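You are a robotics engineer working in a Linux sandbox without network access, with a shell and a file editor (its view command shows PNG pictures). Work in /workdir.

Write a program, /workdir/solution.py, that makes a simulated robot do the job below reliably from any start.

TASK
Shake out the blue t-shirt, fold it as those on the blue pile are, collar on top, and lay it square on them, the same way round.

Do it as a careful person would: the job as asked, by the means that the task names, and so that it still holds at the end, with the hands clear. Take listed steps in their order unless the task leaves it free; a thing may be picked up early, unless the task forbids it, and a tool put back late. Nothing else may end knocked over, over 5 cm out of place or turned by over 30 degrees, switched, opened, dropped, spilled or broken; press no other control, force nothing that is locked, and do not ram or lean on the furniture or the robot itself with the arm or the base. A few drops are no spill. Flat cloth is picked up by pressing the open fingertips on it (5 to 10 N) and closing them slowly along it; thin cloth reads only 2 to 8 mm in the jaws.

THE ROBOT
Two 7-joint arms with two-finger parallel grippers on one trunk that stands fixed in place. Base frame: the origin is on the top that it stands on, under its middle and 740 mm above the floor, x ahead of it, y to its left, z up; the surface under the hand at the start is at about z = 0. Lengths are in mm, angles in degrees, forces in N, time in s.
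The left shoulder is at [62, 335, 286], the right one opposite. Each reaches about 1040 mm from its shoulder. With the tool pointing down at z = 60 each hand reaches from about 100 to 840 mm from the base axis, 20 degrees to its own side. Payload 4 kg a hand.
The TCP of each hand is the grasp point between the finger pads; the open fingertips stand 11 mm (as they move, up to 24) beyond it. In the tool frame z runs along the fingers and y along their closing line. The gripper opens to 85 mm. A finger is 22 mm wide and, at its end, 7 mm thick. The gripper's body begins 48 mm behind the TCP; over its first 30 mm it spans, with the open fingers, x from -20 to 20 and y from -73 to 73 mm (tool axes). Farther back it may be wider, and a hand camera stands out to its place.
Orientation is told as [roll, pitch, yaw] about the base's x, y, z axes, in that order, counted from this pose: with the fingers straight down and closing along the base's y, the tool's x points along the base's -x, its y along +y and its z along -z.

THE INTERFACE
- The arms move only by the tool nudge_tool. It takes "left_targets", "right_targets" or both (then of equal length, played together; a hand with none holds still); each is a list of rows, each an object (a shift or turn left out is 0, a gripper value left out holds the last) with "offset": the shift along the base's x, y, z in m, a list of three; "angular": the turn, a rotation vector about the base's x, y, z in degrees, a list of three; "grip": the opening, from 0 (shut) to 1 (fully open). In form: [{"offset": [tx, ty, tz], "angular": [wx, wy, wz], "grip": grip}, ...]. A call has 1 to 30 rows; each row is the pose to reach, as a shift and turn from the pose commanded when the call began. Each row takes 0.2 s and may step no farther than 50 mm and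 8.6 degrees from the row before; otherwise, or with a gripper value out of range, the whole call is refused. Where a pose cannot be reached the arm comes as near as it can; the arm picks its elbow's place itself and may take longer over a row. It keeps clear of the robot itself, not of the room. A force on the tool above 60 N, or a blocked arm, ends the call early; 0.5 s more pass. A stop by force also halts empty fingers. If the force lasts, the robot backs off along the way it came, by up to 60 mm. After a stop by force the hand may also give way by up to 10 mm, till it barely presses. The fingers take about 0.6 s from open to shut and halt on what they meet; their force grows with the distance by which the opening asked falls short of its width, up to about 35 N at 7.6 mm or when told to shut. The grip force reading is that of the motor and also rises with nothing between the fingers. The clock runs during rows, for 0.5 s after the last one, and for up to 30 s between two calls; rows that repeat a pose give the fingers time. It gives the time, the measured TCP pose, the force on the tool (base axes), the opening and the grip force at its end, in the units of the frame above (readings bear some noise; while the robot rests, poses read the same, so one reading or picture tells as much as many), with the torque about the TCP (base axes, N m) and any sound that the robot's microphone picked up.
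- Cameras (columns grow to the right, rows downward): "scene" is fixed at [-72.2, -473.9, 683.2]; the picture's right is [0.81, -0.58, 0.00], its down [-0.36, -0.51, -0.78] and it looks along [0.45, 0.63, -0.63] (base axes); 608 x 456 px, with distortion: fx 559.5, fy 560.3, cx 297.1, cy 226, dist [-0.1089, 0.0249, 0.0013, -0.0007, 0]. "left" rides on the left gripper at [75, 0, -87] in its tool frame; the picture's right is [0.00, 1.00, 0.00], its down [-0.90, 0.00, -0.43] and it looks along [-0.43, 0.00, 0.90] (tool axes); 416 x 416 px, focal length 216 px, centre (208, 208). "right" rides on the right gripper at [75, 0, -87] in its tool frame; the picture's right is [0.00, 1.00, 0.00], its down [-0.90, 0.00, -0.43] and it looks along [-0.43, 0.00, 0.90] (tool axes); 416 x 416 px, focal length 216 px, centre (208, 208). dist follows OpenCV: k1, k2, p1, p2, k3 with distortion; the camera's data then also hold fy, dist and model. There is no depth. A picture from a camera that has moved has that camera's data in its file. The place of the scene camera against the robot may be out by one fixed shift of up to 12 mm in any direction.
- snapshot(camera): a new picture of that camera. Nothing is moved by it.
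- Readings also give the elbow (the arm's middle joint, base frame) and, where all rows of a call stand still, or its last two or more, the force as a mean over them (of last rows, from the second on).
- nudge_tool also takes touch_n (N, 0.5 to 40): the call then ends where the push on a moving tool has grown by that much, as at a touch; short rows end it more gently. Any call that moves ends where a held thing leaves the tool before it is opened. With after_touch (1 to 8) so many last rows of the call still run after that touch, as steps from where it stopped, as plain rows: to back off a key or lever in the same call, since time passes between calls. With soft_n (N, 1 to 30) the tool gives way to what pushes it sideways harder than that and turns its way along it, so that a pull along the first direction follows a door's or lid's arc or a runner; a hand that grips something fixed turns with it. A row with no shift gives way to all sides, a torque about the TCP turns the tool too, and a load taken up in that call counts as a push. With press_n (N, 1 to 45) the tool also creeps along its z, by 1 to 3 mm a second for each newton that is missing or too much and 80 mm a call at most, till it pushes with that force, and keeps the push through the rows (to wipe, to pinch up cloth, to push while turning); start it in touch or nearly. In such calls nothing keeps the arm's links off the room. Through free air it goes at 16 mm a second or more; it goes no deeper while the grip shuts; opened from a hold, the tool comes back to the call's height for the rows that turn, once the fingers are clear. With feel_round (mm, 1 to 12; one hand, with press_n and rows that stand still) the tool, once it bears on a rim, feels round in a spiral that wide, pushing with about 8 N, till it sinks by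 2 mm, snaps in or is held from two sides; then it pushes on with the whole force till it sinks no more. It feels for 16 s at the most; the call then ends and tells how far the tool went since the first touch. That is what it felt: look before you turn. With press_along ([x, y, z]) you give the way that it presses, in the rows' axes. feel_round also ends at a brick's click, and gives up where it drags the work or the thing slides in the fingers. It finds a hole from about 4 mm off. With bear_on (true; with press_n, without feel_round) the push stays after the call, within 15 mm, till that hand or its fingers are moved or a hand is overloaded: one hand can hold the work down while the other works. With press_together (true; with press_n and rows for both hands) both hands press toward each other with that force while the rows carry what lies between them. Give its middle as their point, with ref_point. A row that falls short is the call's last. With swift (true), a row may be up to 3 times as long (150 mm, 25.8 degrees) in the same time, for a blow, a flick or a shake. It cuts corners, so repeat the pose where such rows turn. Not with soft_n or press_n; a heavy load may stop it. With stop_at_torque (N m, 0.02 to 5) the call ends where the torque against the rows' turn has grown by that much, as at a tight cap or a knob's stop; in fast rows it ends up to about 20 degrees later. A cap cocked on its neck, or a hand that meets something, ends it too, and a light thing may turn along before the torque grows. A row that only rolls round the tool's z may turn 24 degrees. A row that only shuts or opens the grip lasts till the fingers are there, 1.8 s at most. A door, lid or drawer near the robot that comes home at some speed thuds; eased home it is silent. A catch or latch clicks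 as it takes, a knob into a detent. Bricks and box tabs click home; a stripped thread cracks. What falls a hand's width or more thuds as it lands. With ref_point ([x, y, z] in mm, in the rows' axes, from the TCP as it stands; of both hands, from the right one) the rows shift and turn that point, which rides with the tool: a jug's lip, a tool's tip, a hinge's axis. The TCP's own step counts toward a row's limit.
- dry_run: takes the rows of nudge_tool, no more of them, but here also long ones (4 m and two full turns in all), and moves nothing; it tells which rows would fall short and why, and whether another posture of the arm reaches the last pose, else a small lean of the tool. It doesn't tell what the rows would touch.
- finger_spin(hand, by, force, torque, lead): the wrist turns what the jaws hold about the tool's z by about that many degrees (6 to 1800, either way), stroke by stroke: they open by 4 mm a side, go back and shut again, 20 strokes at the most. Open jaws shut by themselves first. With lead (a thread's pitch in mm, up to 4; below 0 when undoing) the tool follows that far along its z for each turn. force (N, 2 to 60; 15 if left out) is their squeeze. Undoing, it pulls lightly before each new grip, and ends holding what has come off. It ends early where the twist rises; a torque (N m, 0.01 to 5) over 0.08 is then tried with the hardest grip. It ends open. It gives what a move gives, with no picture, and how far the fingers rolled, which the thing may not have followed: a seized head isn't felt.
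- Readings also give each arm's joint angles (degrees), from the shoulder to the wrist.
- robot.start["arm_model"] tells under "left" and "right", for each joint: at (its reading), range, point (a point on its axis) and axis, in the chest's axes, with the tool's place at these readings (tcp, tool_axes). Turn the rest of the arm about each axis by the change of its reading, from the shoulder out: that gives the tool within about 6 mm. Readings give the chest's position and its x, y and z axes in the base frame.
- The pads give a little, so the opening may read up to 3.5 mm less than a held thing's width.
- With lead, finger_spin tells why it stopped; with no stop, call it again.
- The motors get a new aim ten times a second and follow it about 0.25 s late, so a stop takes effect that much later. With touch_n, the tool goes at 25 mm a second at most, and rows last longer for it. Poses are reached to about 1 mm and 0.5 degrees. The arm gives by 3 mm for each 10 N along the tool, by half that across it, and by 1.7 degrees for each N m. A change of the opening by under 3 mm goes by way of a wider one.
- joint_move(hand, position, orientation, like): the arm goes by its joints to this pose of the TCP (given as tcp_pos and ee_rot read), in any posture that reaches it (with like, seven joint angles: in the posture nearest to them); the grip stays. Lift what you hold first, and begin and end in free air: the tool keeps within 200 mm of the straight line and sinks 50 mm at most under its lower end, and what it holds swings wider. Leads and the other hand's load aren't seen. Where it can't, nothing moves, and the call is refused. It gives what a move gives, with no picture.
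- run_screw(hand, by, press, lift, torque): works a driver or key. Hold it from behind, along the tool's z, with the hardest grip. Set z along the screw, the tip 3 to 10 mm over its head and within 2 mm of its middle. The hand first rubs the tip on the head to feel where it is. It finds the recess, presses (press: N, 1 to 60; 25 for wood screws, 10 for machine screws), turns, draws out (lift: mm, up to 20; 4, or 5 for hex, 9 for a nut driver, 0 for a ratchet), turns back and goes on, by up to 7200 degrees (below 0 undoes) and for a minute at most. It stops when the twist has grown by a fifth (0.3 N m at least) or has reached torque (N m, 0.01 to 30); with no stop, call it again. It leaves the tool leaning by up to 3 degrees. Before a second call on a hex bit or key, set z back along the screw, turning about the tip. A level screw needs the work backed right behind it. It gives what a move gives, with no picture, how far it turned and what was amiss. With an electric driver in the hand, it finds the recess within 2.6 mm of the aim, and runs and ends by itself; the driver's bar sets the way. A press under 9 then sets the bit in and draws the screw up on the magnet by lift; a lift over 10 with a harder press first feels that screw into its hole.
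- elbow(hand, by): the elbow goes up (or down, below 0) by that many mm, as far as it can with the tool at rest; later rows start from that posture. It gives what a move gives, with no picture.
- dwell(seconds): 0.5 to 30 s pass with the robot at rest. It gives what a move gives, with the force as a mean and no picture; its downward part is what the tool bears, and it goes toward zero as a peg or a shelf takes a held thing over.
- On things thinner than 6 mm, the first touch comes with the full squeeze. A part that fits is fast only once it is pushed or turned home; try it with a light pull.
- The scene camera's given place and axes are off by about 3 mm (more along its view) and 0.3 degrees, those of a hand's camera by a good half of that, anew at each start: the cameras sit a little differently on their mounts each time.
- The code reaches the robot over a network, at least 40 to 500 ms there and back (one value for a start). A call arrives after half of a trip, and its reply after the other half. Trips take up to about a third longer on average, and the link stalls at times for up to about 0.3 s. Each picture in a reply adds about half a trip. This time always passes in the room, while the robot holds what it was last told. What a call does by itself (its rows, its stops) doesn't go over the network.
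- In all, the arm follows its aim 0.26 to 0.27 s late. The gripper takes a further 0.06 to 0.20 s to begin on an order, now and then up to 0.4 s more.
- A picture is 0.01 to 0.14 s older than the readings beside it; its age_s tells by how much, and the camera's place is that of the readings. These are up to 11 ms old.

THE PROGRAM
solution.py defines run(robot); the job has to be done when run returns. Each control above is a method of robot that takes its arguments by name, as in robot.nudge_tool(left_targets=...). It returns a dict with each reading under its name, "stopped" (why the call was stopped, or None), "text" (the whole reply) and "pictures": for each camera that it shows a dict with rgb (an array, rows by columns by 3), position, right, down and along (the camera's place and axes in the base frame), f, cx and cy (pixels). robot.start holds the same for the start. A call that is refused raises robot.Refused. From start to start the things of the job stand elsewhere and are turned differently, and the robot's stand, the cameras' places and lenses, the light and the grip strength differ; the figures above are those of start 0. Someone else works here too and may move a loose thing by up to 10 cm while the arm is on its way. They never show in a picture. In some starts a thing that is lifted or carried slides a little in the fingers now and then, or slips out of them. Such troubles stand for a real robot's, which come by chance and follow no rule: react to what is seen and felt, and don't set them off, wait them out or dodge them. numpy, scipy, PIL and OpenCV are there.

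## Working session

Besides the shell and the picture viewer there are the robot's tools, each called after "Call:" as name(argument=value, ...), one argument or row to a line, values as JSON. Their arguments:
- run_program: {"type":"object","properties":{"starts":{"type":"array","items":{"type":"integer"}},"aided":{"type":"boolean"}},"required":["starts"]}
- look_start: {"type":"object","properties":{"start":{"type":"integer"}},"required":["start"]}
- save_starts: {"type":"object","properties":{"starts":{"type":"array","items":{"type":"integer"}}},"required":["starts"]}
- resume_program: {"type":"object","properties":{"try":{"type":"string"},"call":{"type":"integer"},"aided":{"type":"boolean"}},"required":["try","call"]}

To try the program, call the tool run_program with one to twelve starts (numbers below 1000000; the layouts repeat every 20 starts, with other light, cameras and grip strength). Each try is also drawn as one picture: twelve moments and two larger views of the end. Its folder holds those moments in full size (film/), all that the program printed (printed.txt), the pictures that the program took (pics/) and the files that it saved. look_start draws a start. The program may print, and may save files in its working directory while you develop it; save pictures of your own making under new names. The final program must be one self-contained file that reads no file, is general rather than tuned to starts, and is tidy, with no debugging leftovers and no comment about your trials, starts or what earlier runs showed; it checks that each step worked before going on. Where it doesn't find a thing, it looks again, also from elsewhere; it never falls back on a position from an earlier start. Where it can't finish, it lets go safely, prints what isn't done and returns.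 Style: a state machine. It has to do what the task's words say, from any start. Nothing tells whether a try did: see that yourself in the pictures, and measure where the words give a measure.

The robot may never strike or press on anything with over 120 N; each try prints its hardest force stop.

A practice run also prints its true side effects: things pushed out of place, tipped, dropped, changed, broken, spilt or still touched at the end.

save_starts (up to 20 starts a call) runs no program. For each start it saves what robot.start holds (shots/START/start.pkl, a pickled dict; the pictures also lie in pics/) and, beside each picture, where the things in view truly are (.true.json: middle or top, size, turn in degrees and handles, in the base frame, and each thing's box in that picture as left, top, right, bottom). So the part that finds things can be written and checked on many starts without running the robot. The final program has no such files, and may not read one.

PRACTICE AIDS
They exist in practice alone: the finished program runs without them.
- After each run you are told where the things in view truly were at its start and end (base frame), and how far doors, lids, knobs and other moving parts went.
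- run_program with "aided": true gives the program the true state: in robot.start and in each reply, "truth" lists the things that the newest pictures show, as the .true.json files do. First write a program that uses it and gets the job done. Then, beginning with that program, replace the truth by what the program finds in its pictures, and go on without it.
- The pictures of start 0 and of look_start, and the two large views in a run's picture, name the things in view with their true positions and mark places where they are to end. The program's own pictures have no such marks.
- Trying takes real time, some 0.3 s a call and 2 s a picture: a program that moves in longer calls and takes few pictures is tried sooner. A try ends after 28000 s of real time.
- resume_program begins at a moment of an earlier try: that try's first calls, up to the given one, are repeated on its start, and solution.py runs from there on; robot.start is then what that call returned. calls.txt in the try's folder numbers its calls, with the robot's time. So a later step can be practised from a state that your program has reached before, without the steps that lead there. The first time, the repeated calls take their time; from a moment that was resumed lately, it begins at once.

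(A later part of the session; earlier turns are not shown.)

View /workdir/pics/m2.jpg

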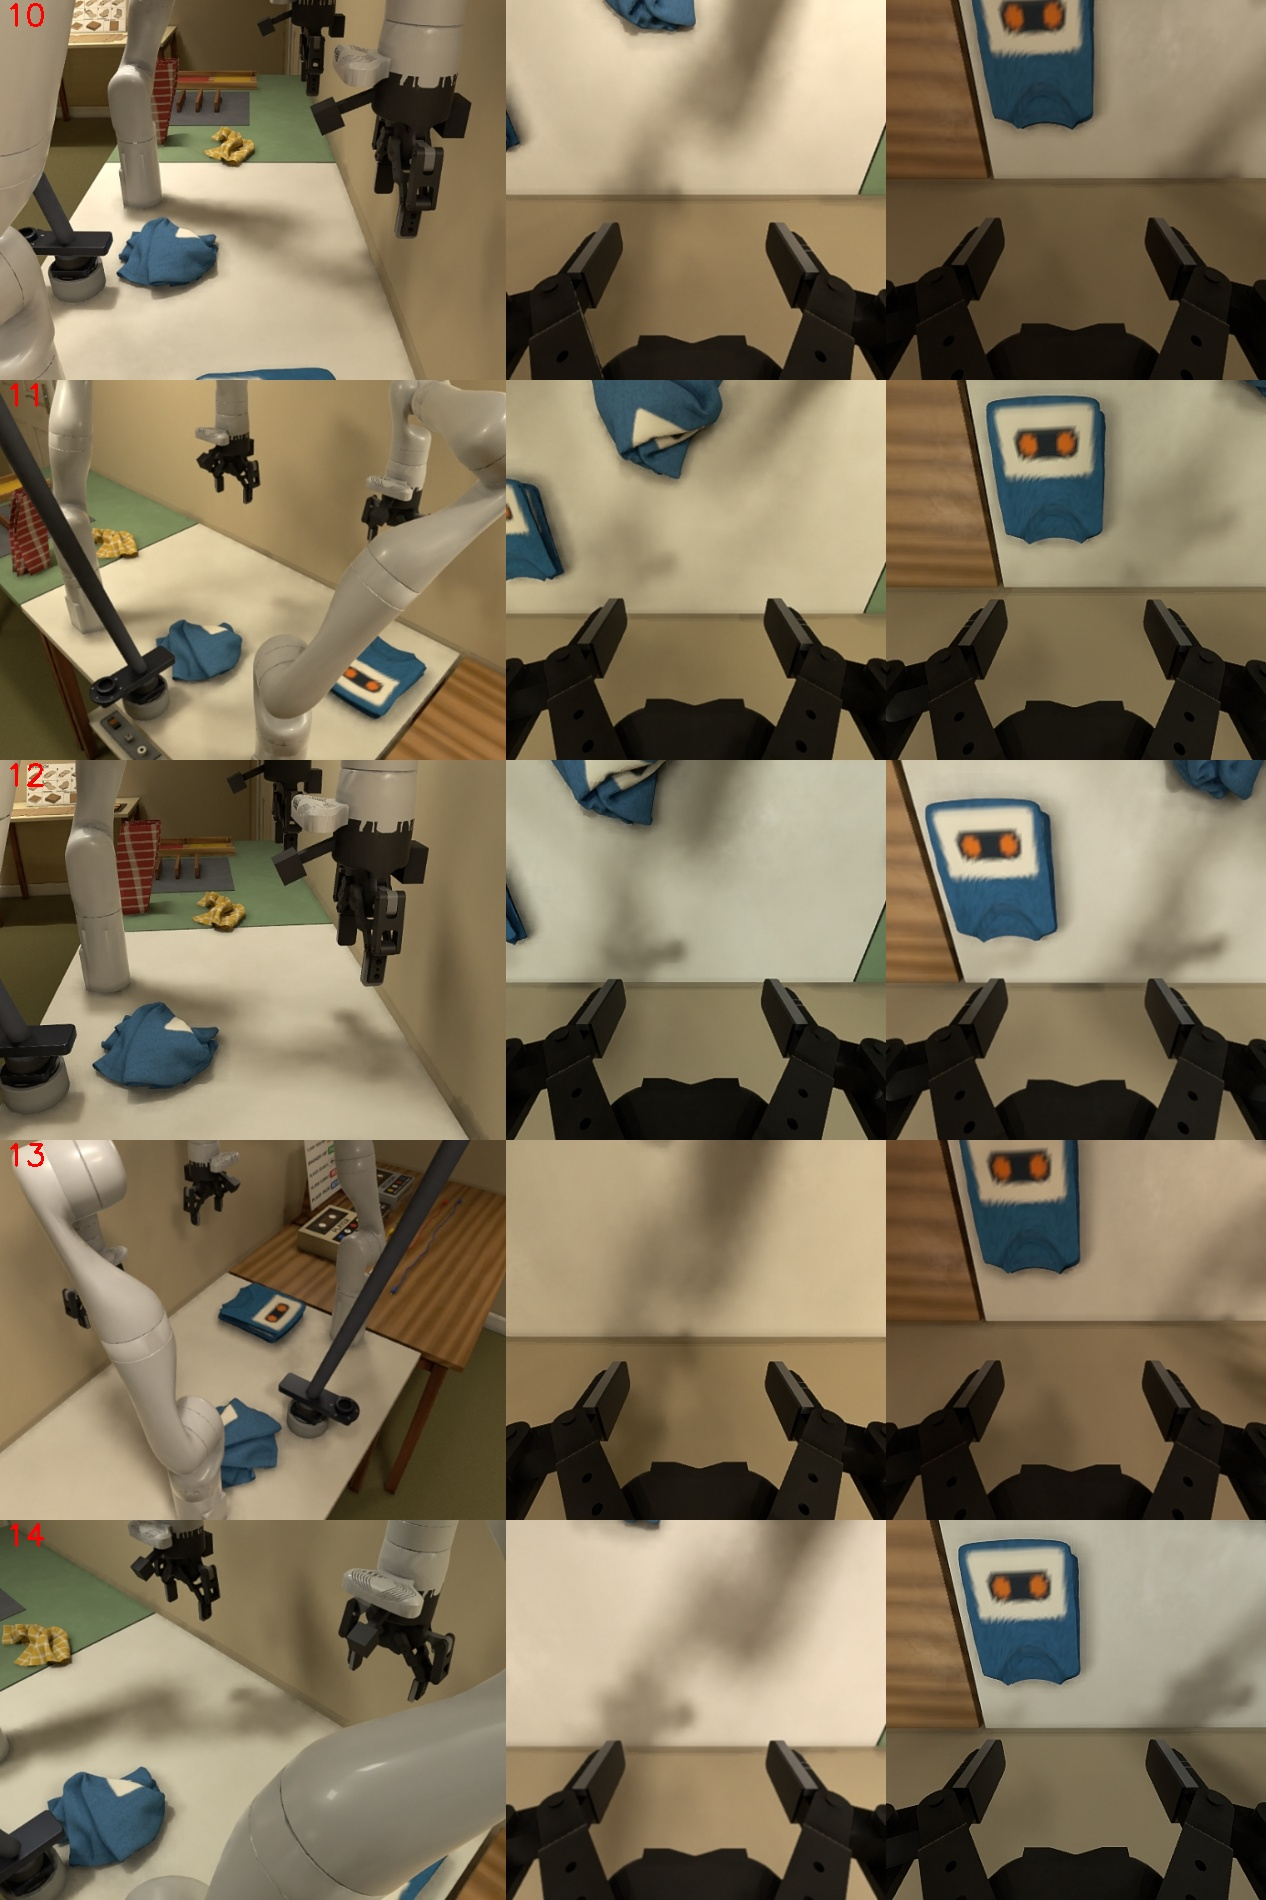

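View /workdir/pics/m3.jpg

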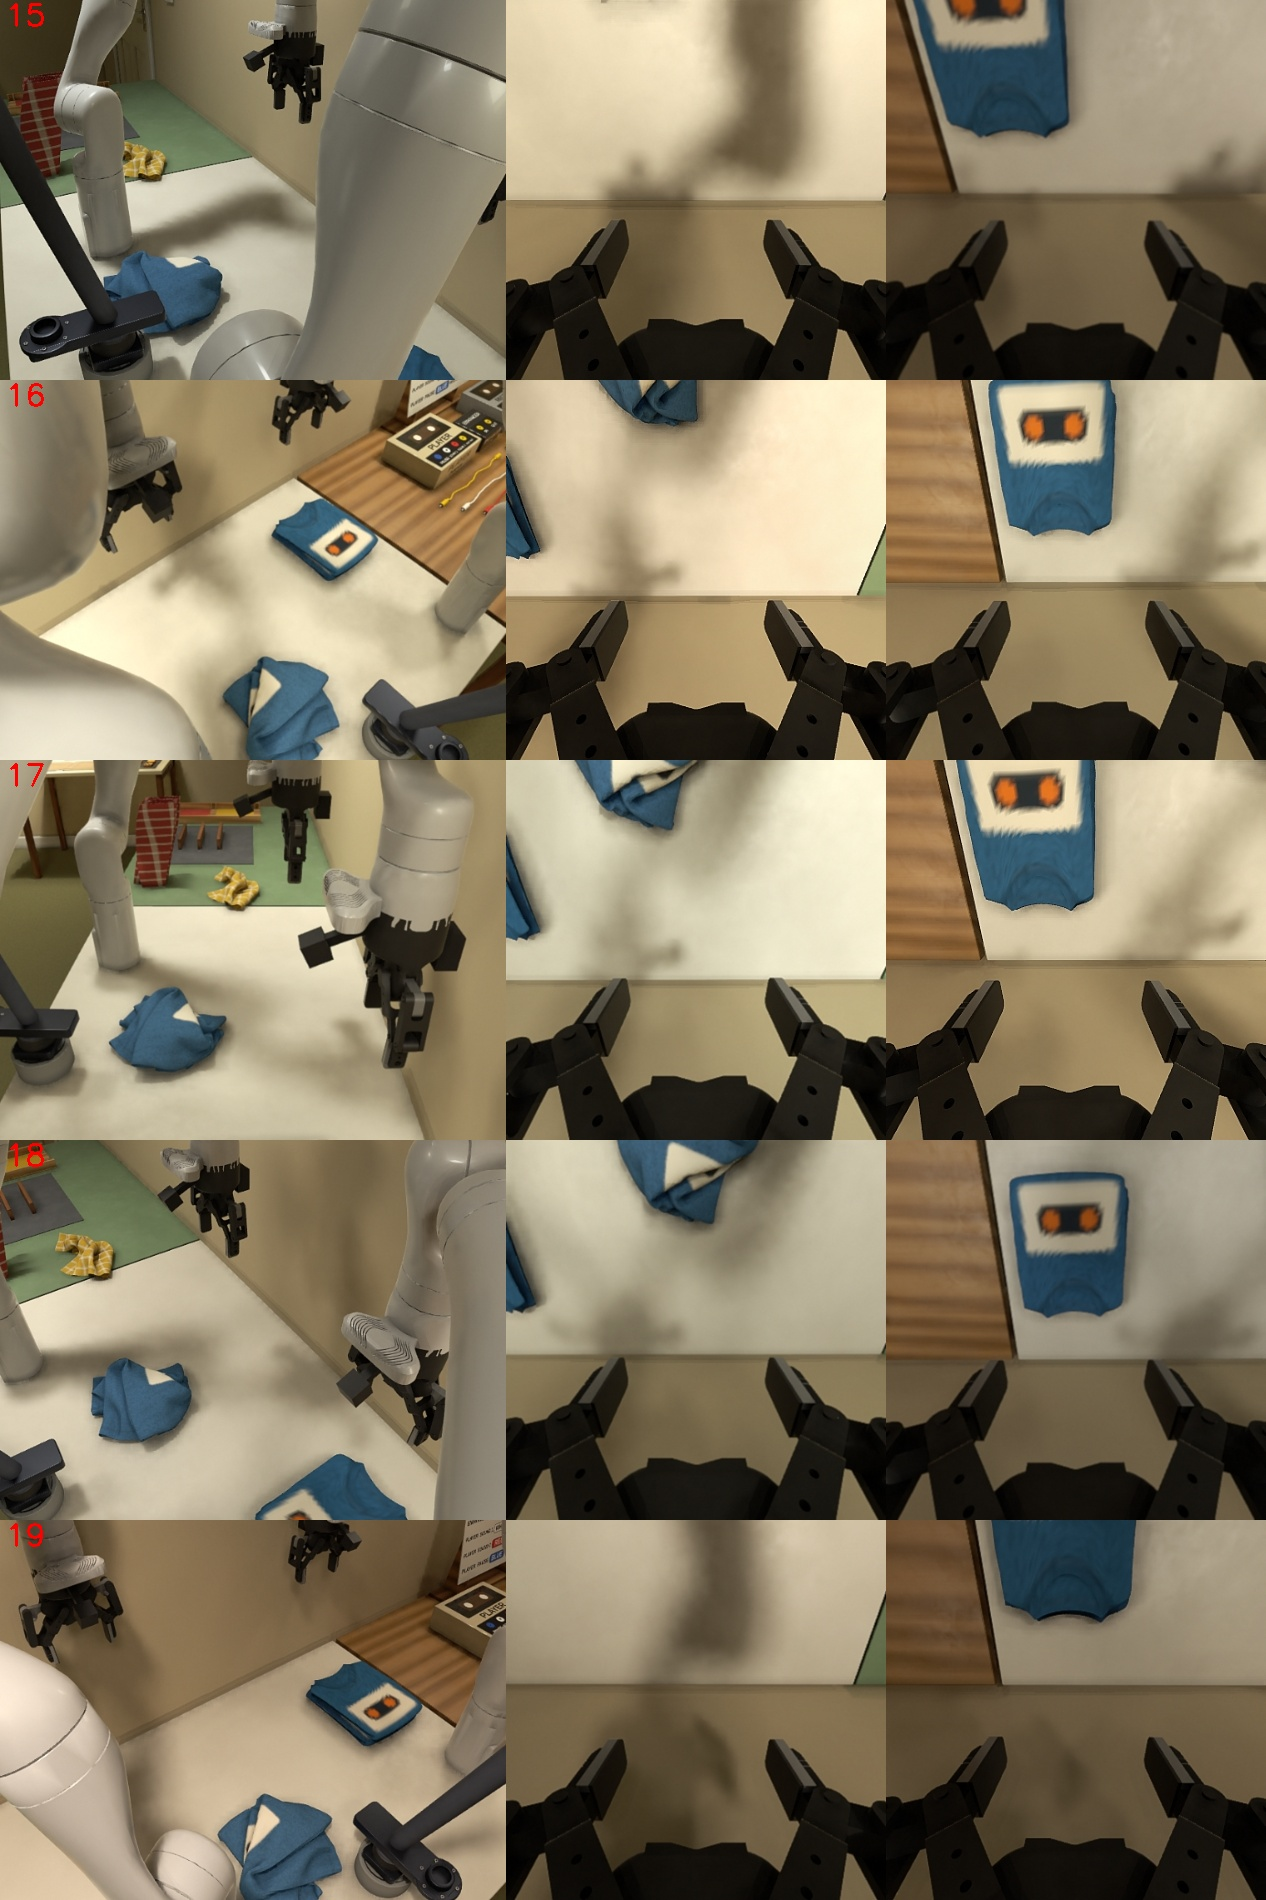

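```bash
cd /workdir; python3 - <<E
import json,pickle,numpy as np
for s in range(20):
    T={}
    for c in ('scene','left','right'):
        for t in json.load(open(f'shots/{s}/pics/000_{c}.true.json'))['things']:
            t.pop('box',None)
            T[(t['name'],tuple(t['centre']))]=t
    d=pickle.load(open(f'shots/{s}/start.pkl','rb'))
    P=d['pictures']
    print(s,d['left_tcp_pos'],d['right_tcp_pos'],d['chest position'],P['scene']['position'],P['left']['f'],d['arm_model']['left']['point'][0])
    for t in T.values(): print('   ',list(t.values())[1:])
E
```

```text
0 [367.8, 78.6, 328.0] [494.6, -301.3, 278.0] [0.1, -0.1, 285.8] [ -72.2 -473.9  683.2] 216.4 [60.0, 330.0, -128.3]
    [[160.0, 23.0, 22.0], [[57.0, -21.0, 15.0], [187.0, -68.0, 16.0], [255.0, 80.0, 10.0], [78.0, 122.0, 5.0]], 65.0]
    [[355.0, -315.0, 31.0], [189.0, 229.0, 21.0], -89.0, 0, [21.0, 42.0]]
    [[365.0, -311.0, 10.0], [189.0, 229.0, 21.0], -91.0, 0, [-2.0, 22.0]]
1 [485.6, 244.2, 297.9] [439.2, -136.2, 303.6] [0.2, -0.0, 285.8] [134.1 816.5 898.1] 216.4 [60.0, 330.0, -128.3]
    [[180.0, 74.0, 22.0], [[70.0, 53.0, 15.0], [187.0, -21.0, 16.0], [285.0, 109.0, 10.0], [121.0, 188.0, 5.0]], 65.0]
    [[405.0, -265.0, 31.0], [189.0, 229.0, 21.0], -89.0, 0, [21.0, 42.0]]
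    [[415.0, -260.0, 10.0], [189.0, 229.0, 21.0], -91.0, 0, [-2.0, 22.0]]
2 [483.5, 247.7, 254.0] [437.5, -141.6, 318.4] [-0.1, 0.1, 285.9] [ 66.5 371.5 770.1] 216.4 [60.0, 330.0, -128.3]
    [[153.0, 86.0, 22.0], [[49.0, 46.0, 15.0], [177.0, -6.0, 17.0], [250.0, 140.0, 10.0], [74.0, 188.0, 5.0]], 65.0]
    [[405.0, -265.0, 31.0], [189.0, 229.0, 21.0], -89.0, 0, [21.0, 42.0]]
    [[415.0, -261.0, 10.0], [189.0, 229.0, 21.0], -91.0, 0, [-2.0, 22.0]]
3 [457.1, 48.3, 362.4] [432.2, -329.9, 295.0] [0.2, -0.2, 285.9] [ -64.2 -493.6  715.7] 216.4 [60.0, 330.0, -128.3]
    [[165.0, -37.0, 22.0], [[55.0, -56.0, 15.0], [170.0, -132.0, 16.0], [271.0, -4.0, 10.0], [108.0, 79.0, 5.0]], 65.0]
    [[405.0, -365.0, 31.0], [189.0, 229.0, 21.0], -89.0, 0, [21.0, 42.0]]
    [[415.0, -360.0, 10.0], [189.0, 229.0, 21.0], -91.0, 0, [-2.0, 22.0]]
4 [537.5, 80.8, 330.7] [538.4, -433.0, 274.7] [-0.0, 0.0, 285.8] [ 274.5 -781.9  681.1] 216.4 [60.0, 330.0, -128.3]
    [[204.0, 63.0, 22.0], [[98.0, 28.0, 15.0], [223.0, -30.0, 17.0], [304.0, 111.0, 10.0], [131.0, 169.0, 5.0]], 65.0]
    [[405.0, -365.0, 31.0], [189.0, 229.0, 21.0], -89.0, 0, [21.0, 42.0]]
    [[415.0, -360.0, 10.0], [189.0, 229.0, 21.0], -91.0, 0, [-2.0, 22.0]]
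5 [447.2, 106.2, 312.9] [480.7, -253.8, 292.6] [-0.0, -0.0, 285.7] [ 361.8 -629.6  611.8] 216.4 [60.0, 330.0, -128.3]
    [[216.0, 73.0, 22.0], [[106.0, 51.0, 15.0], [224.0, -22.0, 16.0], [321.0, 109.0, 10.0], [156.0, 187.0, 5.0]], 65.0]
    [[405.0, -315.0, 31.0], [189.0, 229.0, 21.0], -89.0, 0, [21.0, 42.0]]
    [[415.0, -310.0, 10.0], [189.0, 229.0, 21.0], -91.0, 0, [-2.0, 22.0]]
6 [473.8, 266.1, 306.3] [432.0, -157.3, 327.8] [0.2, -0.2, 286.0] [-35.9 376.3 731. ] 216.4 [60.0, 330.0, -128.3]
    [[211.0, 89.0, 22.0], [[112.0, 37.0, 15.0], [245.0, 0.0, 16.0], [302.0, 153.0, 10.0], [121.0, 181.0, 5.0]], 65.0]
    [[405.0, -265.0, 31.0], [189.0, 229.0, 21.0], -89.0, 0, [21.0, 42.0]]
    [[415.0, -260.0, 10.0], [189.0, 229.0, 21.0], -91.0, 0, [-2.0, 22.0]]
7 [412.8, 202.2, 301.8] [421.4, -184.9, 338.1] [0.1, -0.1, 286.0] [-13.1 346.  792.9] 216.4 [60.0, 330.0, -128.3]
    [[125.0, 134.0, 22.0], [[17.0, 103.0, 15.0], [140.0, 40.0, 17.0], [227.0, 179.0, 10.0], [55.0, 243.0, 5.0]], 65.0]
    [[305.0, -265.0, 31.0], [189.0, 229.0, 21.0], -89.0, 0, [21.0, 42.0]]
    [[315.0, -261.0, 10.0], [189.0, 229.0, 21.0], -91.0, 0, [-2.0, 22.0]]
8 [448.2, 102.3, 321.5] [450.7, -304.0, 264.3] [0.1, -0.1, 285.7] [  13.1 -505.7  712.3] 216.4 [60.0, 330.0, -128.3]
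    [[178.0, 71.0, 22.0], [[66.0, 69.0, 15.0], [168.0, -24.0, 17.0], [288.0, 86.0, 10.0], [140.0, 194.0, 5.0]], 65.0]
    [[405.0, -315.0, 31.0], [189.0, 229.0, 21.0], -89.0, 0, [21.0, 42.0]]
    [[415.0, -310.0, 10.0], [189.0, 229.0, 21.0], -91.0, 0, [-2.0, 22.0]]
9 [470.2, 530.8, 331.5] [375.4, 24.4, 300.8] [0.1, 0.1, 285.8] [-384.7  393.   790.5] 216.4 [60.0, 330.0, -128.3]
    [[44.0, 134.0, 22.0], [[-67.0, 120.0, 15.0], [45.0, 38.0, 16.0], [152.0, 161.0, 10.0], [-7.0, 252.0, 5.0]], 65.0]
    [[305.0, -265.0, 31.0], [189.0, 229.0, 21.0], -89.0, 0, [21.0, 42.0]]
    [[315.0, -261.0, 10.0], [189.0, 229.0, 21.0], -91.0, 0, [-2.0, 22.0]]
    [[221.0, 698.0, 14.0], [[135.0, 675.0, 2.0], [240.0, 565.0, 15.0], [288.0, 663.0, 16.0], [183.0, 826.0, 24.0]], 47.0]
10 [434.3, 151.2, 348.5] [481.7, -251.9, 328.5] [-0.1, -0.0, 285.7] [ 334.  -681.7  578.7] 216.4 [60.0, 330.0, -128.3]
    [[166.0, 79.0, 22.0], [[70.0, 21.0, 15.0], [205.0, -7.0, 16.0], [252.0, 149.0, 10.0], [70.0, 166.0, 5.0]], 65.0]
    [[355.0, -315.0, 31.0], [189.0, 229.0, 21.0], -89.0, 0, [21.0, 42.0]]
    [[365.0, -310.0, 10.0], [189.0, 229.0, 21.0], -91.0, 0, [-2.0, 22.0]]
11 [364.6, 93.2, 346.7] [471.7, -269.8, 306.4] [-0.2, -0.0, 285.8] [-338.4 -637.1  796.8] 216.4 [60.0, 330.0, -128.3]
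    [[189.0, 25.0, 22.0], [[79.0, 5.0, 15.0], [194.0, -70.0, 17.0], [295.0, 58.0, 10.0], [131.0, 140.0, 5.0]], 65.0]
    [[405.0, -315.0, 31.0], [189.0, 229.0, 21.0], -89.0, 0, [21.0, 42.0]]
    [[415.0, -310.0, 10.0], [189.0, 229.0, 21.0], -91.0, 0, [-2.0, 22.0]]
12 [414.5, 199.1, 327.9] [440.3, -132.4, 288.4] [0.0, -0.0, 285.7] [ 272.  -559.   519.3] 216.4 [60.0, 330.0, -128.3]
    [[189.0, 73.0, 22.0], [[82.0, 40.0, 15.0], [207.0, -20.0, 16.0], [290.0, 120.0, 10.0], [117.0, 180.0, 5.0]], 65.0]
    [[405.0, -265.0, 31.0], [189.0, 229.0, 21.0], -89.0, 0, [21.0, 42.0]]
    [[415.0, -260.0, 10.0], [189.0, 229.0, 21.0], -91.0, 0, [-2.0, 22.0]]
13 [416.0, 195.9, 275.1] [423.6, -179.5, 339.1] [-0.1, 0.0, 285.7] [-262.5  646.2  901.6] 216.4 [60.0, 330.0, -128.3]
    [[106.0, 146.0, 22.0], [[-6.0, 149.0, 15.0], [92.0, 51.0, 17.0], [216.0, 157.0, 10.0], [73.0, 270.0, 5.0]], 65.0]
    [[305.0, -265.0, 31.0], [189.0, 229.0, 21.0], -89.0, 0, [21.0, 42.0]]
    [[315.0, -261.0, 10.0], [189.0, 229.0, 21.0], -91.0, 0, [-2.0, 22.0]]
14 [447.1, 107.3, 268.3] [467.2, -278.3, 312.8] [0.1, -0.0, 285.7] [   3.  -470.9  708.1] 216.4 [60.0, 330.0, -128.3]
    [[162.0, 11.0, 22.0], [[55.0, -21.0, 15.0], [179.0, -83.0, 17.0], [263.0, 57.0, 10.0], [91.0, 119.0, 5.0]], 65.0]
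    [[405.0, -365.0, 31.0], [189.0, 229.0, 21.0], -89.0, 0, [21.0, 42.0]]
    [[415.0, -360.0, 10.0], [189.0, 229.0, 21.0], -91.0, 0, [-2.0, 22.0]]
15 [408.1, 212.0, 271.0] [432.1, -157.4, 258.2] [-0.0, 0.1, 285.9] [ -53.5 -499.2  544.7] 216.4 [60.0, 330.0, -128.3]
    [[117.0, 122.0, 22.0], [[21.0, 65.0, 15.0], [156.0, 35.0, 17.0], [205.0, 190.0, 10.0], [23.0, 210.0, 5.0]], 65.0]
    [[305.0, -265.0, 31.0], [189.0, 229.0, 21.0], -89.0, 0, [21.0, 42.0]]
    [[315.0, -261.0, 10.0], [189.0, 229.0, 21.0], -91.0, 0, [-2.0, 22.0]]
16 [422.8, 180.8, 346.0] [491.9, -231.6, 293.1] [0.1, -0.0, 285.7] [ 26.2 312.9 752.3] 216.4 [60.0, 330.0, -128.3]
    [[172.0, 113.0, 22.0], [[75.0, 57.0, 15.0], [210.0, 26.0, 17.0], [260.0, 181.0, 11.0], [79.0, 202.0, 5.0]], 65.0]
    [[405.0, -265.0, 31.0], [189.0, 229.0, 21.0], -89.0, 0, [21.0, 42.0]]
    [[415.0, -260.0, 10.0], [189.0, 229.0, 21.0], -91.0, 0, [-2.0, 22.0]]
17 [432.7, 155.4, 310.7] [504.3, -201.9, 280.1] [0.0, -0.1, 285.9] [ 361.5 -580.7  612.5] 216.4 [60.0, 330.0, -128.3]
    [[215.0, 70.0, 22.0], [[106.0, 42.0, 15.0], [228.0, -24.0, 17.0], [317.0, 112.0, 10.0], [148.0, 180.0, 5.0]], 65.0]
    [[405.0, -265.0, 31.0], [189.0, 229.0, 21.0], -89.0, 0, [21.0, 42.0]]
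    [[415.0, -260.0, 10.0], [189.0, 229.0, 21.0], -91.0, 0, [-2.0, 22.0]]
18 [446.8, 108.0, 312.8] [449.3, -305.9, 291.0] [0.0, 0.0, 285.8] [ 115.4 -485.8  761.7] 216.4 [60.0, 330.0, -128.3]
    [[252.0, 90.0, 22.0], [[145.0, 59.0, 15.0], [268.0, -4.0, 16.0], [353.0, 135.0, 10.0], [182.0, 199.0, 5.0]], 65.0]
    [[405.0, -315.0, 31.0], [189.0, 229.0, 21.0], -89.0, 0, [21.0, 42.0]]
    [[415.0, -310.0, 10.0], [189.0, 229.0, 21.0], -91.0, 0, [-2.0, 22.0]]
19 [473.5, 266.7, 311.7] [483.6, -248.1, 268.7] [0.1, -0.0, 285.7] [-137.1  392.   734.3] 216.4 [60.0, 330.0, -128.3]
    [[137.0, 121.0, 22.0], [[42.0, 62.0, 15.0], [178.0, 35.0, 17.0], [222.0, 192.0, 10.0], [39.0, 206.0, 5.0]], 65.0]
    [[305.0, -265.0, 31.0], [189.0, 229.0, 21.0], -89.0, 0, [21.0, 42.0]]
    [[315.0, -261.0, 10.0], [189.0, 229.0, 21.0], -91.0, 0, [-2.0, 22.0]]
```

```bash
mkdir -p /workdir/dev && cd /workdir && cat > dev/lib.py <<'E'
import time, pickle
import numpy as np, cv2
from scipy.spatial.transform import Rotation as Rot, Slerp
HOME = np.diag([-1.0, 1.0, -1.0])
def rot(roll=0, pitch=0, yaw=0):
    return Rot.from_euler('xyz', [roll, pitch, yaw], degrees=True)
class Bot:
    def __init__(s, robot):
        s.r = robot; s.last = robot.start; s.n = 0
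        s.sync()
    def sync(s):
        s.p = {h: np.array(s.last[h+'_tcp_pos'], float) for h in ('left','right')}
        s.q = {h: rot(*s.last[h+'_ee_rot']) for h in ('left','right')}
    def log(s, tag):
        l = s.last
        print(f"[{tag}] t={l['t']} L={l['left_tcp_pos']} {l['left_ee_rot']} F={l['left_force']} o={l['left_opening']} | R={l['right_tcp_pos']} {l['right_ee_rot']} F={l['right_force']} o={l['right_opening']} stop={l['stopped']} pics={list(l.get('pictures',{}))}")
        for t in l.get('truth',[]) or []:
            if t['name']=='blue t-shirt': print('    ',t)
    def rows(s, tag='rows', **kw):
        """left/right: lists of (pos, rot, grip)"""
        a = {}
        ends = {}
        for h in ('left','right'):
            path = kw.pop(h, None)
            if path is None: continue
            rows = []
            for p,q,g in path:
                r = {'offset': ((np.array(p)-s.p[h])/1000).tolist(), 'angular': (q*s.q[h].inv()).as_rotvec(degrees=True).tolist()}
                if g is not None: r['grip'] = float(g)
                rows.append(r)
            a[h+'_targets'] = rows; ends[h] = path[-1]
        s.last = s.r.nudge_tool(**a, **kw)
        if s.last['stopped'] or 'press_n' in kw or 'touch_n' in kw: s.sync()
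        else:
            for h,e in ends.items():
                if np.linalg.norm(np.array(s.last[h+'_tcp_pos'])-e[0])>6:
                    print('SHORT',h,e[0],s.last['text'])
                    s.p[h]=np.array(s.last[h+'_tcp_pos'],float); s.q[h]=rot(*s.last[h+'_ee_rot'])
                else: s.p[h], s.q[h] = np.array(e[0],float), e[1]
        s.log(tag)
        return s.last
    def go(s, tag='go', step=45, **kw):
        """left/right: list of waypoints (pos, rot or None, grip or None)"""
        W = {h: kw.pop(h) for h in ('left','right') if h in kw}
        W = {h: (w if isinstance(w, list) else [w]) for h,w in W.items()}
        cur = {h: (s.p[h], s.q[h]) for h in W}
        out = {h: [] for h in W}
        for i in range(len(next(iter(W.values())))):
            nxt = {}
            for h in W:
                w = tuple(W[h][i])+(None,None)
                nxt[h] = (cur[h][0] if w[0] is None else np.array(w[0],float), cur[h][1] if w[1] is None else w[1], w[2])
            n = max(1, int(np.ceil(max(max(np.linalg.norm(nxt[h][0]-cur[h][0])/step, np.degrees((nxt[h][1]*cur[h][1].inv()).magnitude())/8.3) for h in W))))
            for h in W:
                d = (nxt[h][1]*cur[h][1].inv()).as_rotvec()
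                for k in range(1,n+1):
                    out[h].append((cur[h][0]+(nxt[h][0]-cur[h][0])*k/n, Rot.from_rotvec(d*k/n)*cur[h][1], nxt[h][2]))
                cur[h] = nxt[h][:2]
        N = len(next(iter(out.values())))
        for i in range(0,N,30):
            r = s.rows(tag, **{h: o[i:i+30] for h,o in out.items()}, **kw)
            if r['stopped']: break
        return r
    def snap(s, cam):
        r = s.r.snapshot(camera=cam)
        return r['pictures'][cam]
E
cat > dev/e1.py <<'E'
def run(robot):
    b = Bot(robot)
    c = [t for t in robot.start['truth'] if t['name']=='blue t-shirt'][0]['centre']
    r=b.go(left=([c[0]+70,c[1],300], rot(0,0,0)), right=([350,-330,400],rot(0,0,0)))
    print(r['text']); print(r.keys())
    b.snap('left')
    b.go(left=([c[0],c[1],100], rot(0,0,0),0.7))
    b.go(left=([c[0],c[1],0], None), touch_n=4, step=10)
    print(b.last['text'])
    p=b.p['left']; q=b.q['left']
    b.rows(left=[(p,q,g) for g in np.linspace(.6,0,7)], press_n=6)
    print(b.last['text'])
    b.go(left=[([c[0]+30,c[1],200], None),([330,100,620], None)])
    b.go(right=([330,-300,330], rot(60,0,0)))
    b.snap('right'); b.snap('scene')
E
cat > mk.sh <<'E'
#!/bin/bash
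cd /workdir; cat dev/lib.py dev/$1.py > solution.py; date
E
chmod +x mk.sh; ./mk.sh e1
```

```text
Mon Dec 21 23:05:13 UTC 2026
```

Call:
run_program(
  starts=[18],
  aided=true,
)

```text
start 18: the program ran to its end; ended at 17 s after 9 calls; force stops 0; side effects: child tee is still touched; picture: runs/003_start18/film.png
truly, at the start (base frame, mm): blue t-shirt middle [252.0, 90.0, 22.0]; folded blue t-shirt middle [405.0, -315.0, 31.0], turned -89.0 degrees; folded blue t-shirt middle [415.0, -310.0, 10.0], turned -91.0 degrees
truly, at the end (base frame, mm): blue t-shirt middle [329.0, 97.0, 429.0]; folded blue t-shirt middle [405.0, -315.0, 31.0], turned -89.0 degrees; folded blue t-shirt middle [415.0, -310.0, 10.0], turned -91.0 degrees
corners': [[141.0, 55.0, 16.0], [294.0, 12.0, 4.0], [354.0, 137.0, 11.0], [183.0, 198.0, 4.0]], 'top_z': 56.0}
t: 10.3
left_tcp_pos: [250.3, 90.7, 38.0]
left_ee_rot: [-0.1, -0.3, 0.0]
left_force: [0.7, -1.4, 6.5]
left_mean force: [-0.45, -0.83, 6.85]
left_torque: [-0.06, 0.02, -0.02]
left_opening: 8.1
left_finger_force: 29.2
left_joint angles: [36.5, 32.5, -19.9, 132.1, 33.3, 19.8, 94.8]
left_elbow: [241.7, 200.2, 642.9]
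right_tcp_pos: [348.6, -331.4, 402.6]
right_ee_rot: [0.0, 0.0, 0.0]
right_force: [-0.8, 0.0, -0.9]
right_mean force: [-0.07, -0.07, 0.17]
right_torque: [0.01, 0.01, -0.01]
right_opening: 85.3
right_finger_force: 0.1
right_joint angles: [-70.9, 30.8, -113.2, 91.0, 28.6, 100.7, 140.2]
right_elbow: [114.5, -533.9, 649.9]
left joints allow a turn about the tool's z of: [120.0, -360.0]
chest position: [0.0, 0.0, 285.8]
chest axes: [[1.0, 0.0, 0.0001], [0.0, 1.0, 0.0], [-0.0001, 0.0, 1.0]]
SHORT left [330. 100. 620.] t: 14.4
left_tcp_pos: [321.6, 98.2, 536.2]
left_ee_rot: [0.1, -0.1, 0.0]
left_force: [0.7, -0.3, -1.7]
left_torque: [-0.01, 0.0, 0.0]
left_opening: 8.1
left_finger_force: 28.9
left_joint angles: [24.2, 11.0, -24.8, 52.2, 5.3, 117.6, 133.8]
left_elbow: [136.5, 300.4, 697.9]
left hand out of reach, approached as far as the arm can: row 13 (row 13: joint 6 at its end (1 is at the shoulder); short by 39.0 mm and 0.0 degrees)
right_tcp_pos: [348.7, -331.4, 402.6]
right_ee_rot: [0.0, 0.0, 0.0]
right_force: [-0.2, 0.6, -0.9]
right_torque: [-0.03, 0.0, 0.0]
right_opening: 85.3
right_finger_force: 0.1
right_joint angles: [-70.9, 30.8, -113.2, 91.0, 28.6, 100.7, 140.2]
right_elbow: [114.5, -533.9, 649.9]
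left joints allow a turn about the tool's z of: [40.0, -320.0]
chest position: [0.0, 0.0, 285.8]
chest axes: [[1.0, 0.0, 0.0], [0.0, 1.0, 0.0], [0.0, 0.0, 1.0]]
[go] t=14.4 L=[321.6, 98.2, 536.2] [0.1, -0.1, 0.0] F=[0.7, -0.3, -1.7] o=8.1 | R=[348.7, -331.4, 402.6] [0.0, 0.0, 0.0] F=[-0.2, 0.6, -0.9] o=85.3 stop=None pics=[]
     {'name': 'blue t-shirt', 'centre': [330.0, 97.0, 429.0], 'corners': [[249.0, 42.0, 461.0], [361.0, 26.0, 360.0], [434.0, 140.0, 343.0], [269.0, 164.0, 325.0]], 'top_z': 539.0}
[go] t=16.7 L=[321.5, 98.2, 536.3] [0.1, 0.0, 0.0] F=[0.0, 0.3, -0.4] o=8.1 | R=[331.3, -298.1, 332.2] [60.1, -0.1, 0.0] F=[0.7, -0.6, 0.3] o=85.3 stop=None pics=[]
     {'name': 'blue t-shirt', 'centre': [329.0, 97.0, 429.0], 'corners': [[249.0, 42.0, 461.0], [360.0, 26.0, 360.0], [434.0, 139.0, 343.0], [269.0, 165.0, 325.0]], 'top_z': 539.0}
```

```bash
cd /workdir/runs/003_start18; ls -l --time-style=full-iso . pics film; cat calls.txt; cut -c1-400 printed.txt | head -70
```

```text
.:
total 796
-rw-r--r-- 1 agent agent    170 1970-01-01 00:00:00.000000000 +0000 calls.txt
drwxr-xr-x 2 agent agent   4096 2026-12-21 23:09:13.601339044 +0000 film
-rw-r--r-- 1 agent agent 789532 1970-01-01 00:00:00.000000000 +0000 film.png
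drwxr-xr-x 2 agent agent   4096 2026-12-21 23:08:36.700930064 +0000 pics
-rw-r--r-- 1 agent agent   6015 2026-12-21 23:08:31.057337577 +0000 printed.txt
-rw-r--r-- 1 agent agent   3976 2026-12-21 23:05:30.690394990 +0000 solution.py

film:
total 2168
-rw-r--r-- 1 agent agent 210201 1970-01-01 00:00:00.000000000 +0000 00_0s.png
-rw-r--r-- 1 agent agent 210201 1970-01-01 00:00:00.000000000 +0000 01_0s.png
-rw-r--r-- 1 agent agent 170181 1970-01-01 00:00:00.000000000 +0000 02_7s.png
-rw-r--r-- 1 agent agent 170181 1970-01-01 00:00:00.000000000 +0000 03_7s.png
-rw-r--r-- 1 agent agent 170181 1970-01-01 00:00:00.000000000 +0000 04_7s.png
-rw-r--r-- 1 agent agent 165608 1970-01-01 00:00:00.000000000 +0000 05_14s.png
-rw-r--r-- 1 agent agent 165608 1970-01-01 00:00:00.000000000 +0000 06_14s.png
-rw-r--r-- 1 agent agent 186456 1970-01-01 00:00:00.000000000 +0000 07_17s.png
-rw-r--r-- 1 agent agent 186456 1970-01-01 00:00:00.000000000 +0000 08_17s.png
-rw-r--r-- 1 agent agent 186456 1970-01-01 00:00:00.000000000 +0000 09_17s.png
-rw-r--r-- 1 agent agent 186283 1970-01-01 00:00:00.000000000 +0000 10_17s.png
-rw-r--r-- 1 agent agent 186283 1970-01-01 00:00:00.000000000 +0000 11_17s.png

pics:
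total 1452
-rw-r--r-- 1 agent agent    192 1970-01-01 00:00:00.000000000 +0000 000_left.json
-rw-r--r-- 1 agent agent 189177 1970-01-01 00:00:00.000000000 +0000 000_left.png
-rw-r--r-- 1 agent agent    188 1970-01-01 00:00:00.000000000 +0000 000_right.json
-rw-r--r-- 1 agent agent 188347 1970-01-01 00:00:00.000000000 +0000 000_right.png
-rw-r--r-- 1 agent agent    275 1970-01-01 00:00:00.000000000 +0000 000_scene.json
-rw-r--r-- 1 agent agent 345692 1970-01-01 00:00:00.000000000 +0000 000_scene.png
-rw-r--r-- 1 agent agent    191 1970-01-01 00:00:00.000000000 +0000 002_left.json
-rw-r--r-- 1 agent agent 201305 1970-01-01 00:00:00.000000000 +0000 002_left.png
-rw-r--r-- 1 agent agent    196 1970-01-01 00:00:00.000000000 +0000 010_right.json
-rw-r--r-- 1 agent agent 195223 1970-01-01 00:00:00.000000000 +0000 010_right.png
-rw-r--r-- 1 agent agent    275 1970-01-01 00:00:00.000000000 +0000 011_scene.json
-rw-r--r-- 1 agent agent 329764 1970-01-01 00:00:00.000000000 +0000 011_scene.png
1 1.6 s nudge_tool
2 1.7 s snapshot
3 3.4 s nudge_tool
4 7.0 s nudge_tool
5 10.3 s nudge_tool
6 14.4 s nudge_tool
7 16.7 s nudge_tool
8 16.8 s snapshot
9 17.0 s snapshot
[go] t=1.6 L=[320.8, 88.8, 300.3] [0.0, -0.1, 0.0] F=[-0.1, 0.0, 0.7] o=85.1 | R=[348.3, -331.5, 402.6] [0.1, -0.2, 0.0] F=[-0.9, 0.1, 0.3] o=85.3 stop=None pics=[]
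     {'name': 'blue t-shirt', 'centre': [252.0, 90.0, 22.0], 'corners': [[145.0, 59.0, 15.0], [268.0, -4.0, 16.0], [353.0, 135.0, 10.0], [182.0, 199.0, 5.0]], 'top_z': 65.0}
t: 1.6
left_tcp_pos: [320.8, 88.8, 300.3]
left_ee_rot: [0.0, -0.1, 0.0]
left_force: [-0.1, 0.0, 0.7]
left_torque: [0.0, 0.01, -0.01]
left_opening: 85.1
left_finger_force: 0.1
left_joint angles: [11.6, 10.2, -36.6, 98.8, 6.4, 73.0, 130.3]
left_elbow: [130.5, 320.3, 702.6]
right_tcp_pos: [348.3, -331.5, 402.6]
right_ee_rot: [0.1, -0.2, 0.0]
right_force: [-0.9, 0.1, 0.3]
right_torque: [0.04, -0.01, 0.0]
right_opening: 85.3
right_finger_force: 0.1
right_joint angles: [-71.2, 30.8, -113.5, 91.1, 28.6, 100.6, 140.2]
right_elbow: [111.7, -535.6, 652.0]
left joints allow a turn about the tool's z of: [110.0, -310.0]
right joints allow a turn about the tool's z of: [350.0, -60.0]
chest position: [0.0, 0.0, 285.8]
chest axes: [[1.0, 0.0, 0.0], [0.0, 1.0, 0.0], [0.0, 0.0, 1.0]]
dict_keys(['stopped', 'text', 't', 'left_tcp_pos', 'left_ee_rot', 'left_force', 'left_torque', 'left_opening', 'left_finger_force', 'left_joint angles', 'left_elbow', 'right_tcp_pos', 'right_ee_rot', 'right_force', 'right_torque', 'right_opening', 'right_finger_force', 'right_joint angles', 'right_elbow', "left joints allow a turn about the tool's z of", "right joints allow a turn about the tool's
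[go] t=3.4 L=[251.8, 90.7, 99.7] [0.1, 0.0, 0.0] F=[-0.6, -1.2, 0.0] o=59.1 | R=[348.6, -331.4, 402.6] [0.0, 0.0, 0.0] F=[0.6, 0.5, 0.1] o=85.3 stop=None pics=[]
     {'name': 'blue t-shirt', 'centre': [252.0, 90.0, 22.0], 'corners': [[145.0, 59.0, 15.0], [268.0, -4.0, 16.0], [353.0, 135.0, 10.0], [182.0, 199.0, 5.0]], 'top_z': 65.0}
[go] t=7.0 L=[250.9, 90.5, 36.3] [-0.1, 0.0, 0.0] F=[-0.4, 0.1, 3.6] o=59.4 | R=[348.6, -331.4, 402.6] [0.0, 0.0, 0.0] F=[-0.2, 0.7, -0.1] o=85.3 stop=stopped in row 8 (left hand): the force on the tool changed by as much as was asked; the commanded pose now lies on the row's line, as far along as the tool got pics=[]
     {'name': 'blue t-shirt', 'centre': [252.0, 90.0, 15.0], 'corners': [[142.0, 57.0, 15.0], [270.0, -5.0, 15.0], [354.0, 135.0, 10.0], [182.0, 199.0, 5.0]], 'top_z': 55.0}
t: 7.0
left_tcp_pos: [250.9, 90.5, 36.3]
left_ee_rot: [-0.1, 0.0, 0.0]
left_force: [-0.4, 0.1, 3.6]
left_torque: [-0.05, -0.02, -0.02]
left_opening: 59.4
left_finger_force: 0.3
left_joint angles: [36.2, 32.9, -19.9, 131.9, 33.2, 19.7, 95.2]
left_elbow: [245.6, 202.4, 639.5]
right_tcp_pos: [348.6, -331.4, 402.6]
right_ee_rot: [0.0, 0.0, 0.0]
right_force: [-0.2, 0.7, -0.1]
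right_torque: [0.0, 0.01, 0.02]
right_opening: 85.3
right_finger_force: 0.1
right_joint angles: [-70.9, 30.8, -113.2, 91.0, 28.6, 100.7, 140.2]
right_elbow: [114.5, -533.9, 649.9]
left joints allow a turn about the tool's z of: [120.0, -360.0]
chest position: [0.0, 0.0, 285.8]
chest axes: [[1.0, 0.0, 0.0], [0.0, 1.0, 0.0], [0.0, 0.0, 1.0]]
stopped in row 8 (left hand): the force on the tool changed by as much as was asked; the commanded pose now lies on the row's line, as far along as the tool got
[rows] t=10.3 L=[250.3, 90.7, 38.0] [-0.1, -0.3, 0.0] F=[0.7, -1.4, 6.5] o=8.1 | R=[348.6, -331.4, 402.6] [0.0, 0.0, 0.0] F=[-0.8, 0.0, -0.9] o=85.3 stop=None pics=[]
     {'name': 'blue t-shirt', 'centre': [251.0, 91.0, 16.0], 'corners': [[141.0, 55.0, 16.0], [294.0, 12.0, 4.0], [354.0, 137.0, 11.0], [183.0, 198.0, 4.0]], 'top_z': 56.0}
t: 10.3
left_tcp_pos: [250.3, 90.7, 38.0]
left_ee_rot: [-0.1, -0.3, 0.0]
left_force: [0.7, -1.4, 6.5]
left_mean force: [-0.45, -0.83, 6.85]
left_torque: [-0.06, 0.02, -0.02]
left_opening: 8.1
left_finger_force: 29.2
left_joint angles: [36.5, 32.5, -19.9, 132.1, 33.3, 19.8, 94.8]
left_elbow: [241.7, 200.2, 642.9]
right_tcp_pos: [348.6, -331.4, 402.6]
right_ee_rot: [0.0, 0.0, 0.0]
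right_force: [-0.8, 0.0, -0.9]
right_mean force: [-0.07, -0.07, 0.17]
right_torque: [0.01, 0.01, -0.01]
right_opening: 85.3
right_finger_force: 0.1
right_joint angles: [-70.9, 30.8, -113.2, 91.0, 28.6, 100.7, 140.2]
right_elbow: [114.5, -533.9, 649.9]
```

View /workdir/runs/003_start18/film.png

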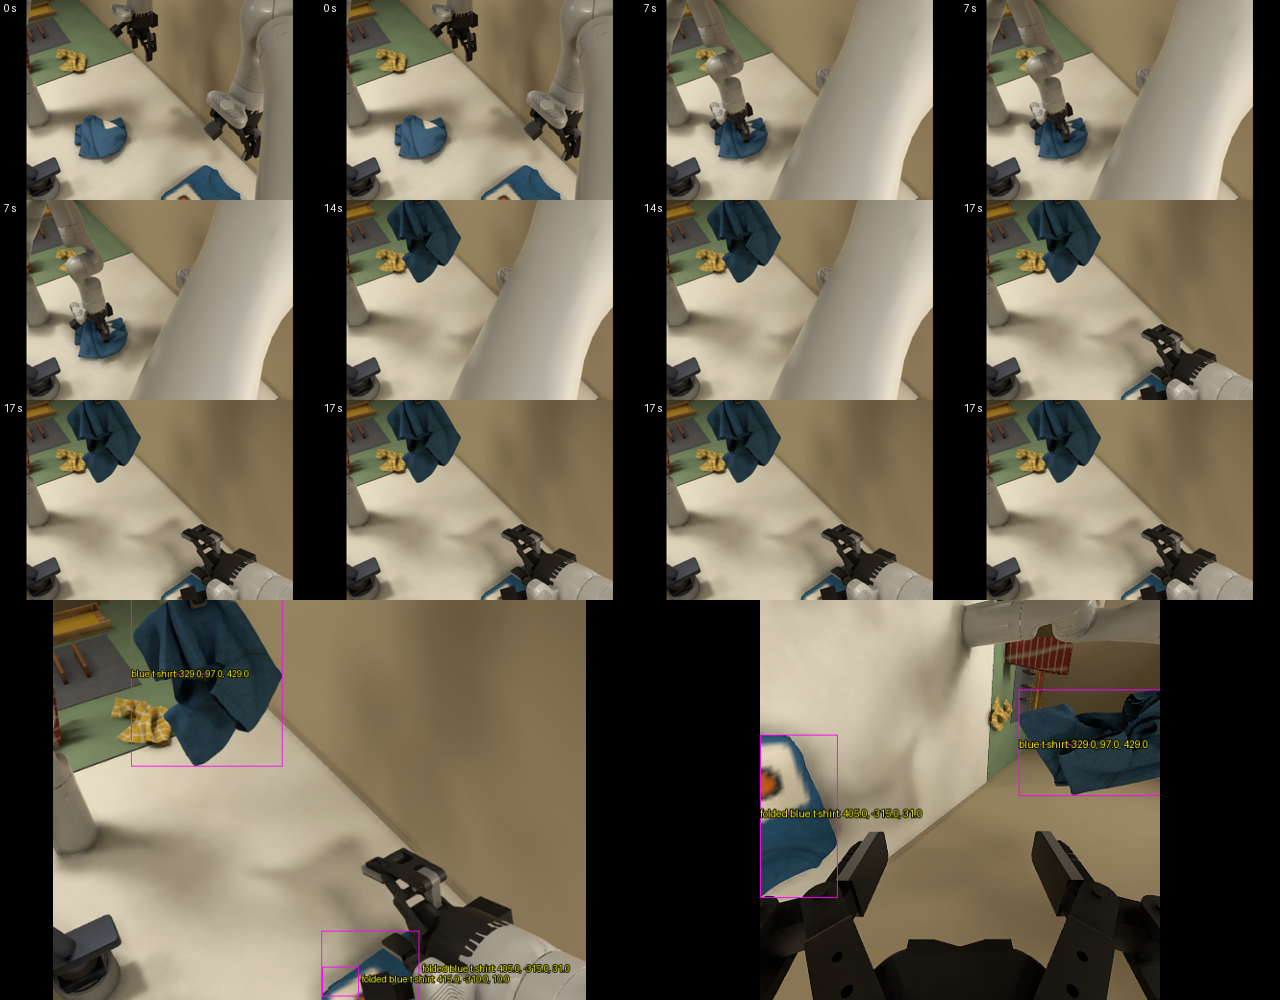

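```bash
cd /workdir; cat > dev/mont.py <<'E'
import sys,cv2,numpy as np,glob,os
# usage: mont.py out cols height files...
out,cols,H=sys.argv[1],int(sys.argv[2]),int(sys.argv[3])
ims=[]
for f in sys.argv[4:]:
    i=cv2.imread(f); i=cv2.resize(i,(int(i.shape[1]*H/i.shape[0]),H),interpolation=cv2.INTER_CUBIC if H>i.shape[0] else cv2.INTER_AREA)
    parts=f.split('/'); lab=os.path.basename(f)[:-4]
    for p in parts:
        if '_start' in p: lab=p.replace('_start','s')+' '+lab
    cv2.putText(i,lab,(3,14),0,.45,(0,0,255),1); ims.append(i)
rows=[np.hstack(ims[i:i+cols]) for i in range(0,len(ims),cols)]
w=max(r.shape[1] for r in rows)
cv2.imwrite(out,np.vstack([np.pad(r,((0,0),(0,w-r.shape[1]),(0,0))) for r in rows]),[cv2.IMWRITE_JPEG_QUALITY,92])
E
python3 dev/mont.py pics/a.jpg 2 700 runs/003_start18/pics/{002_left,010_right,011_scene}.png runs/003_start18/pics/000_right.png
```

```text
(no output)
```

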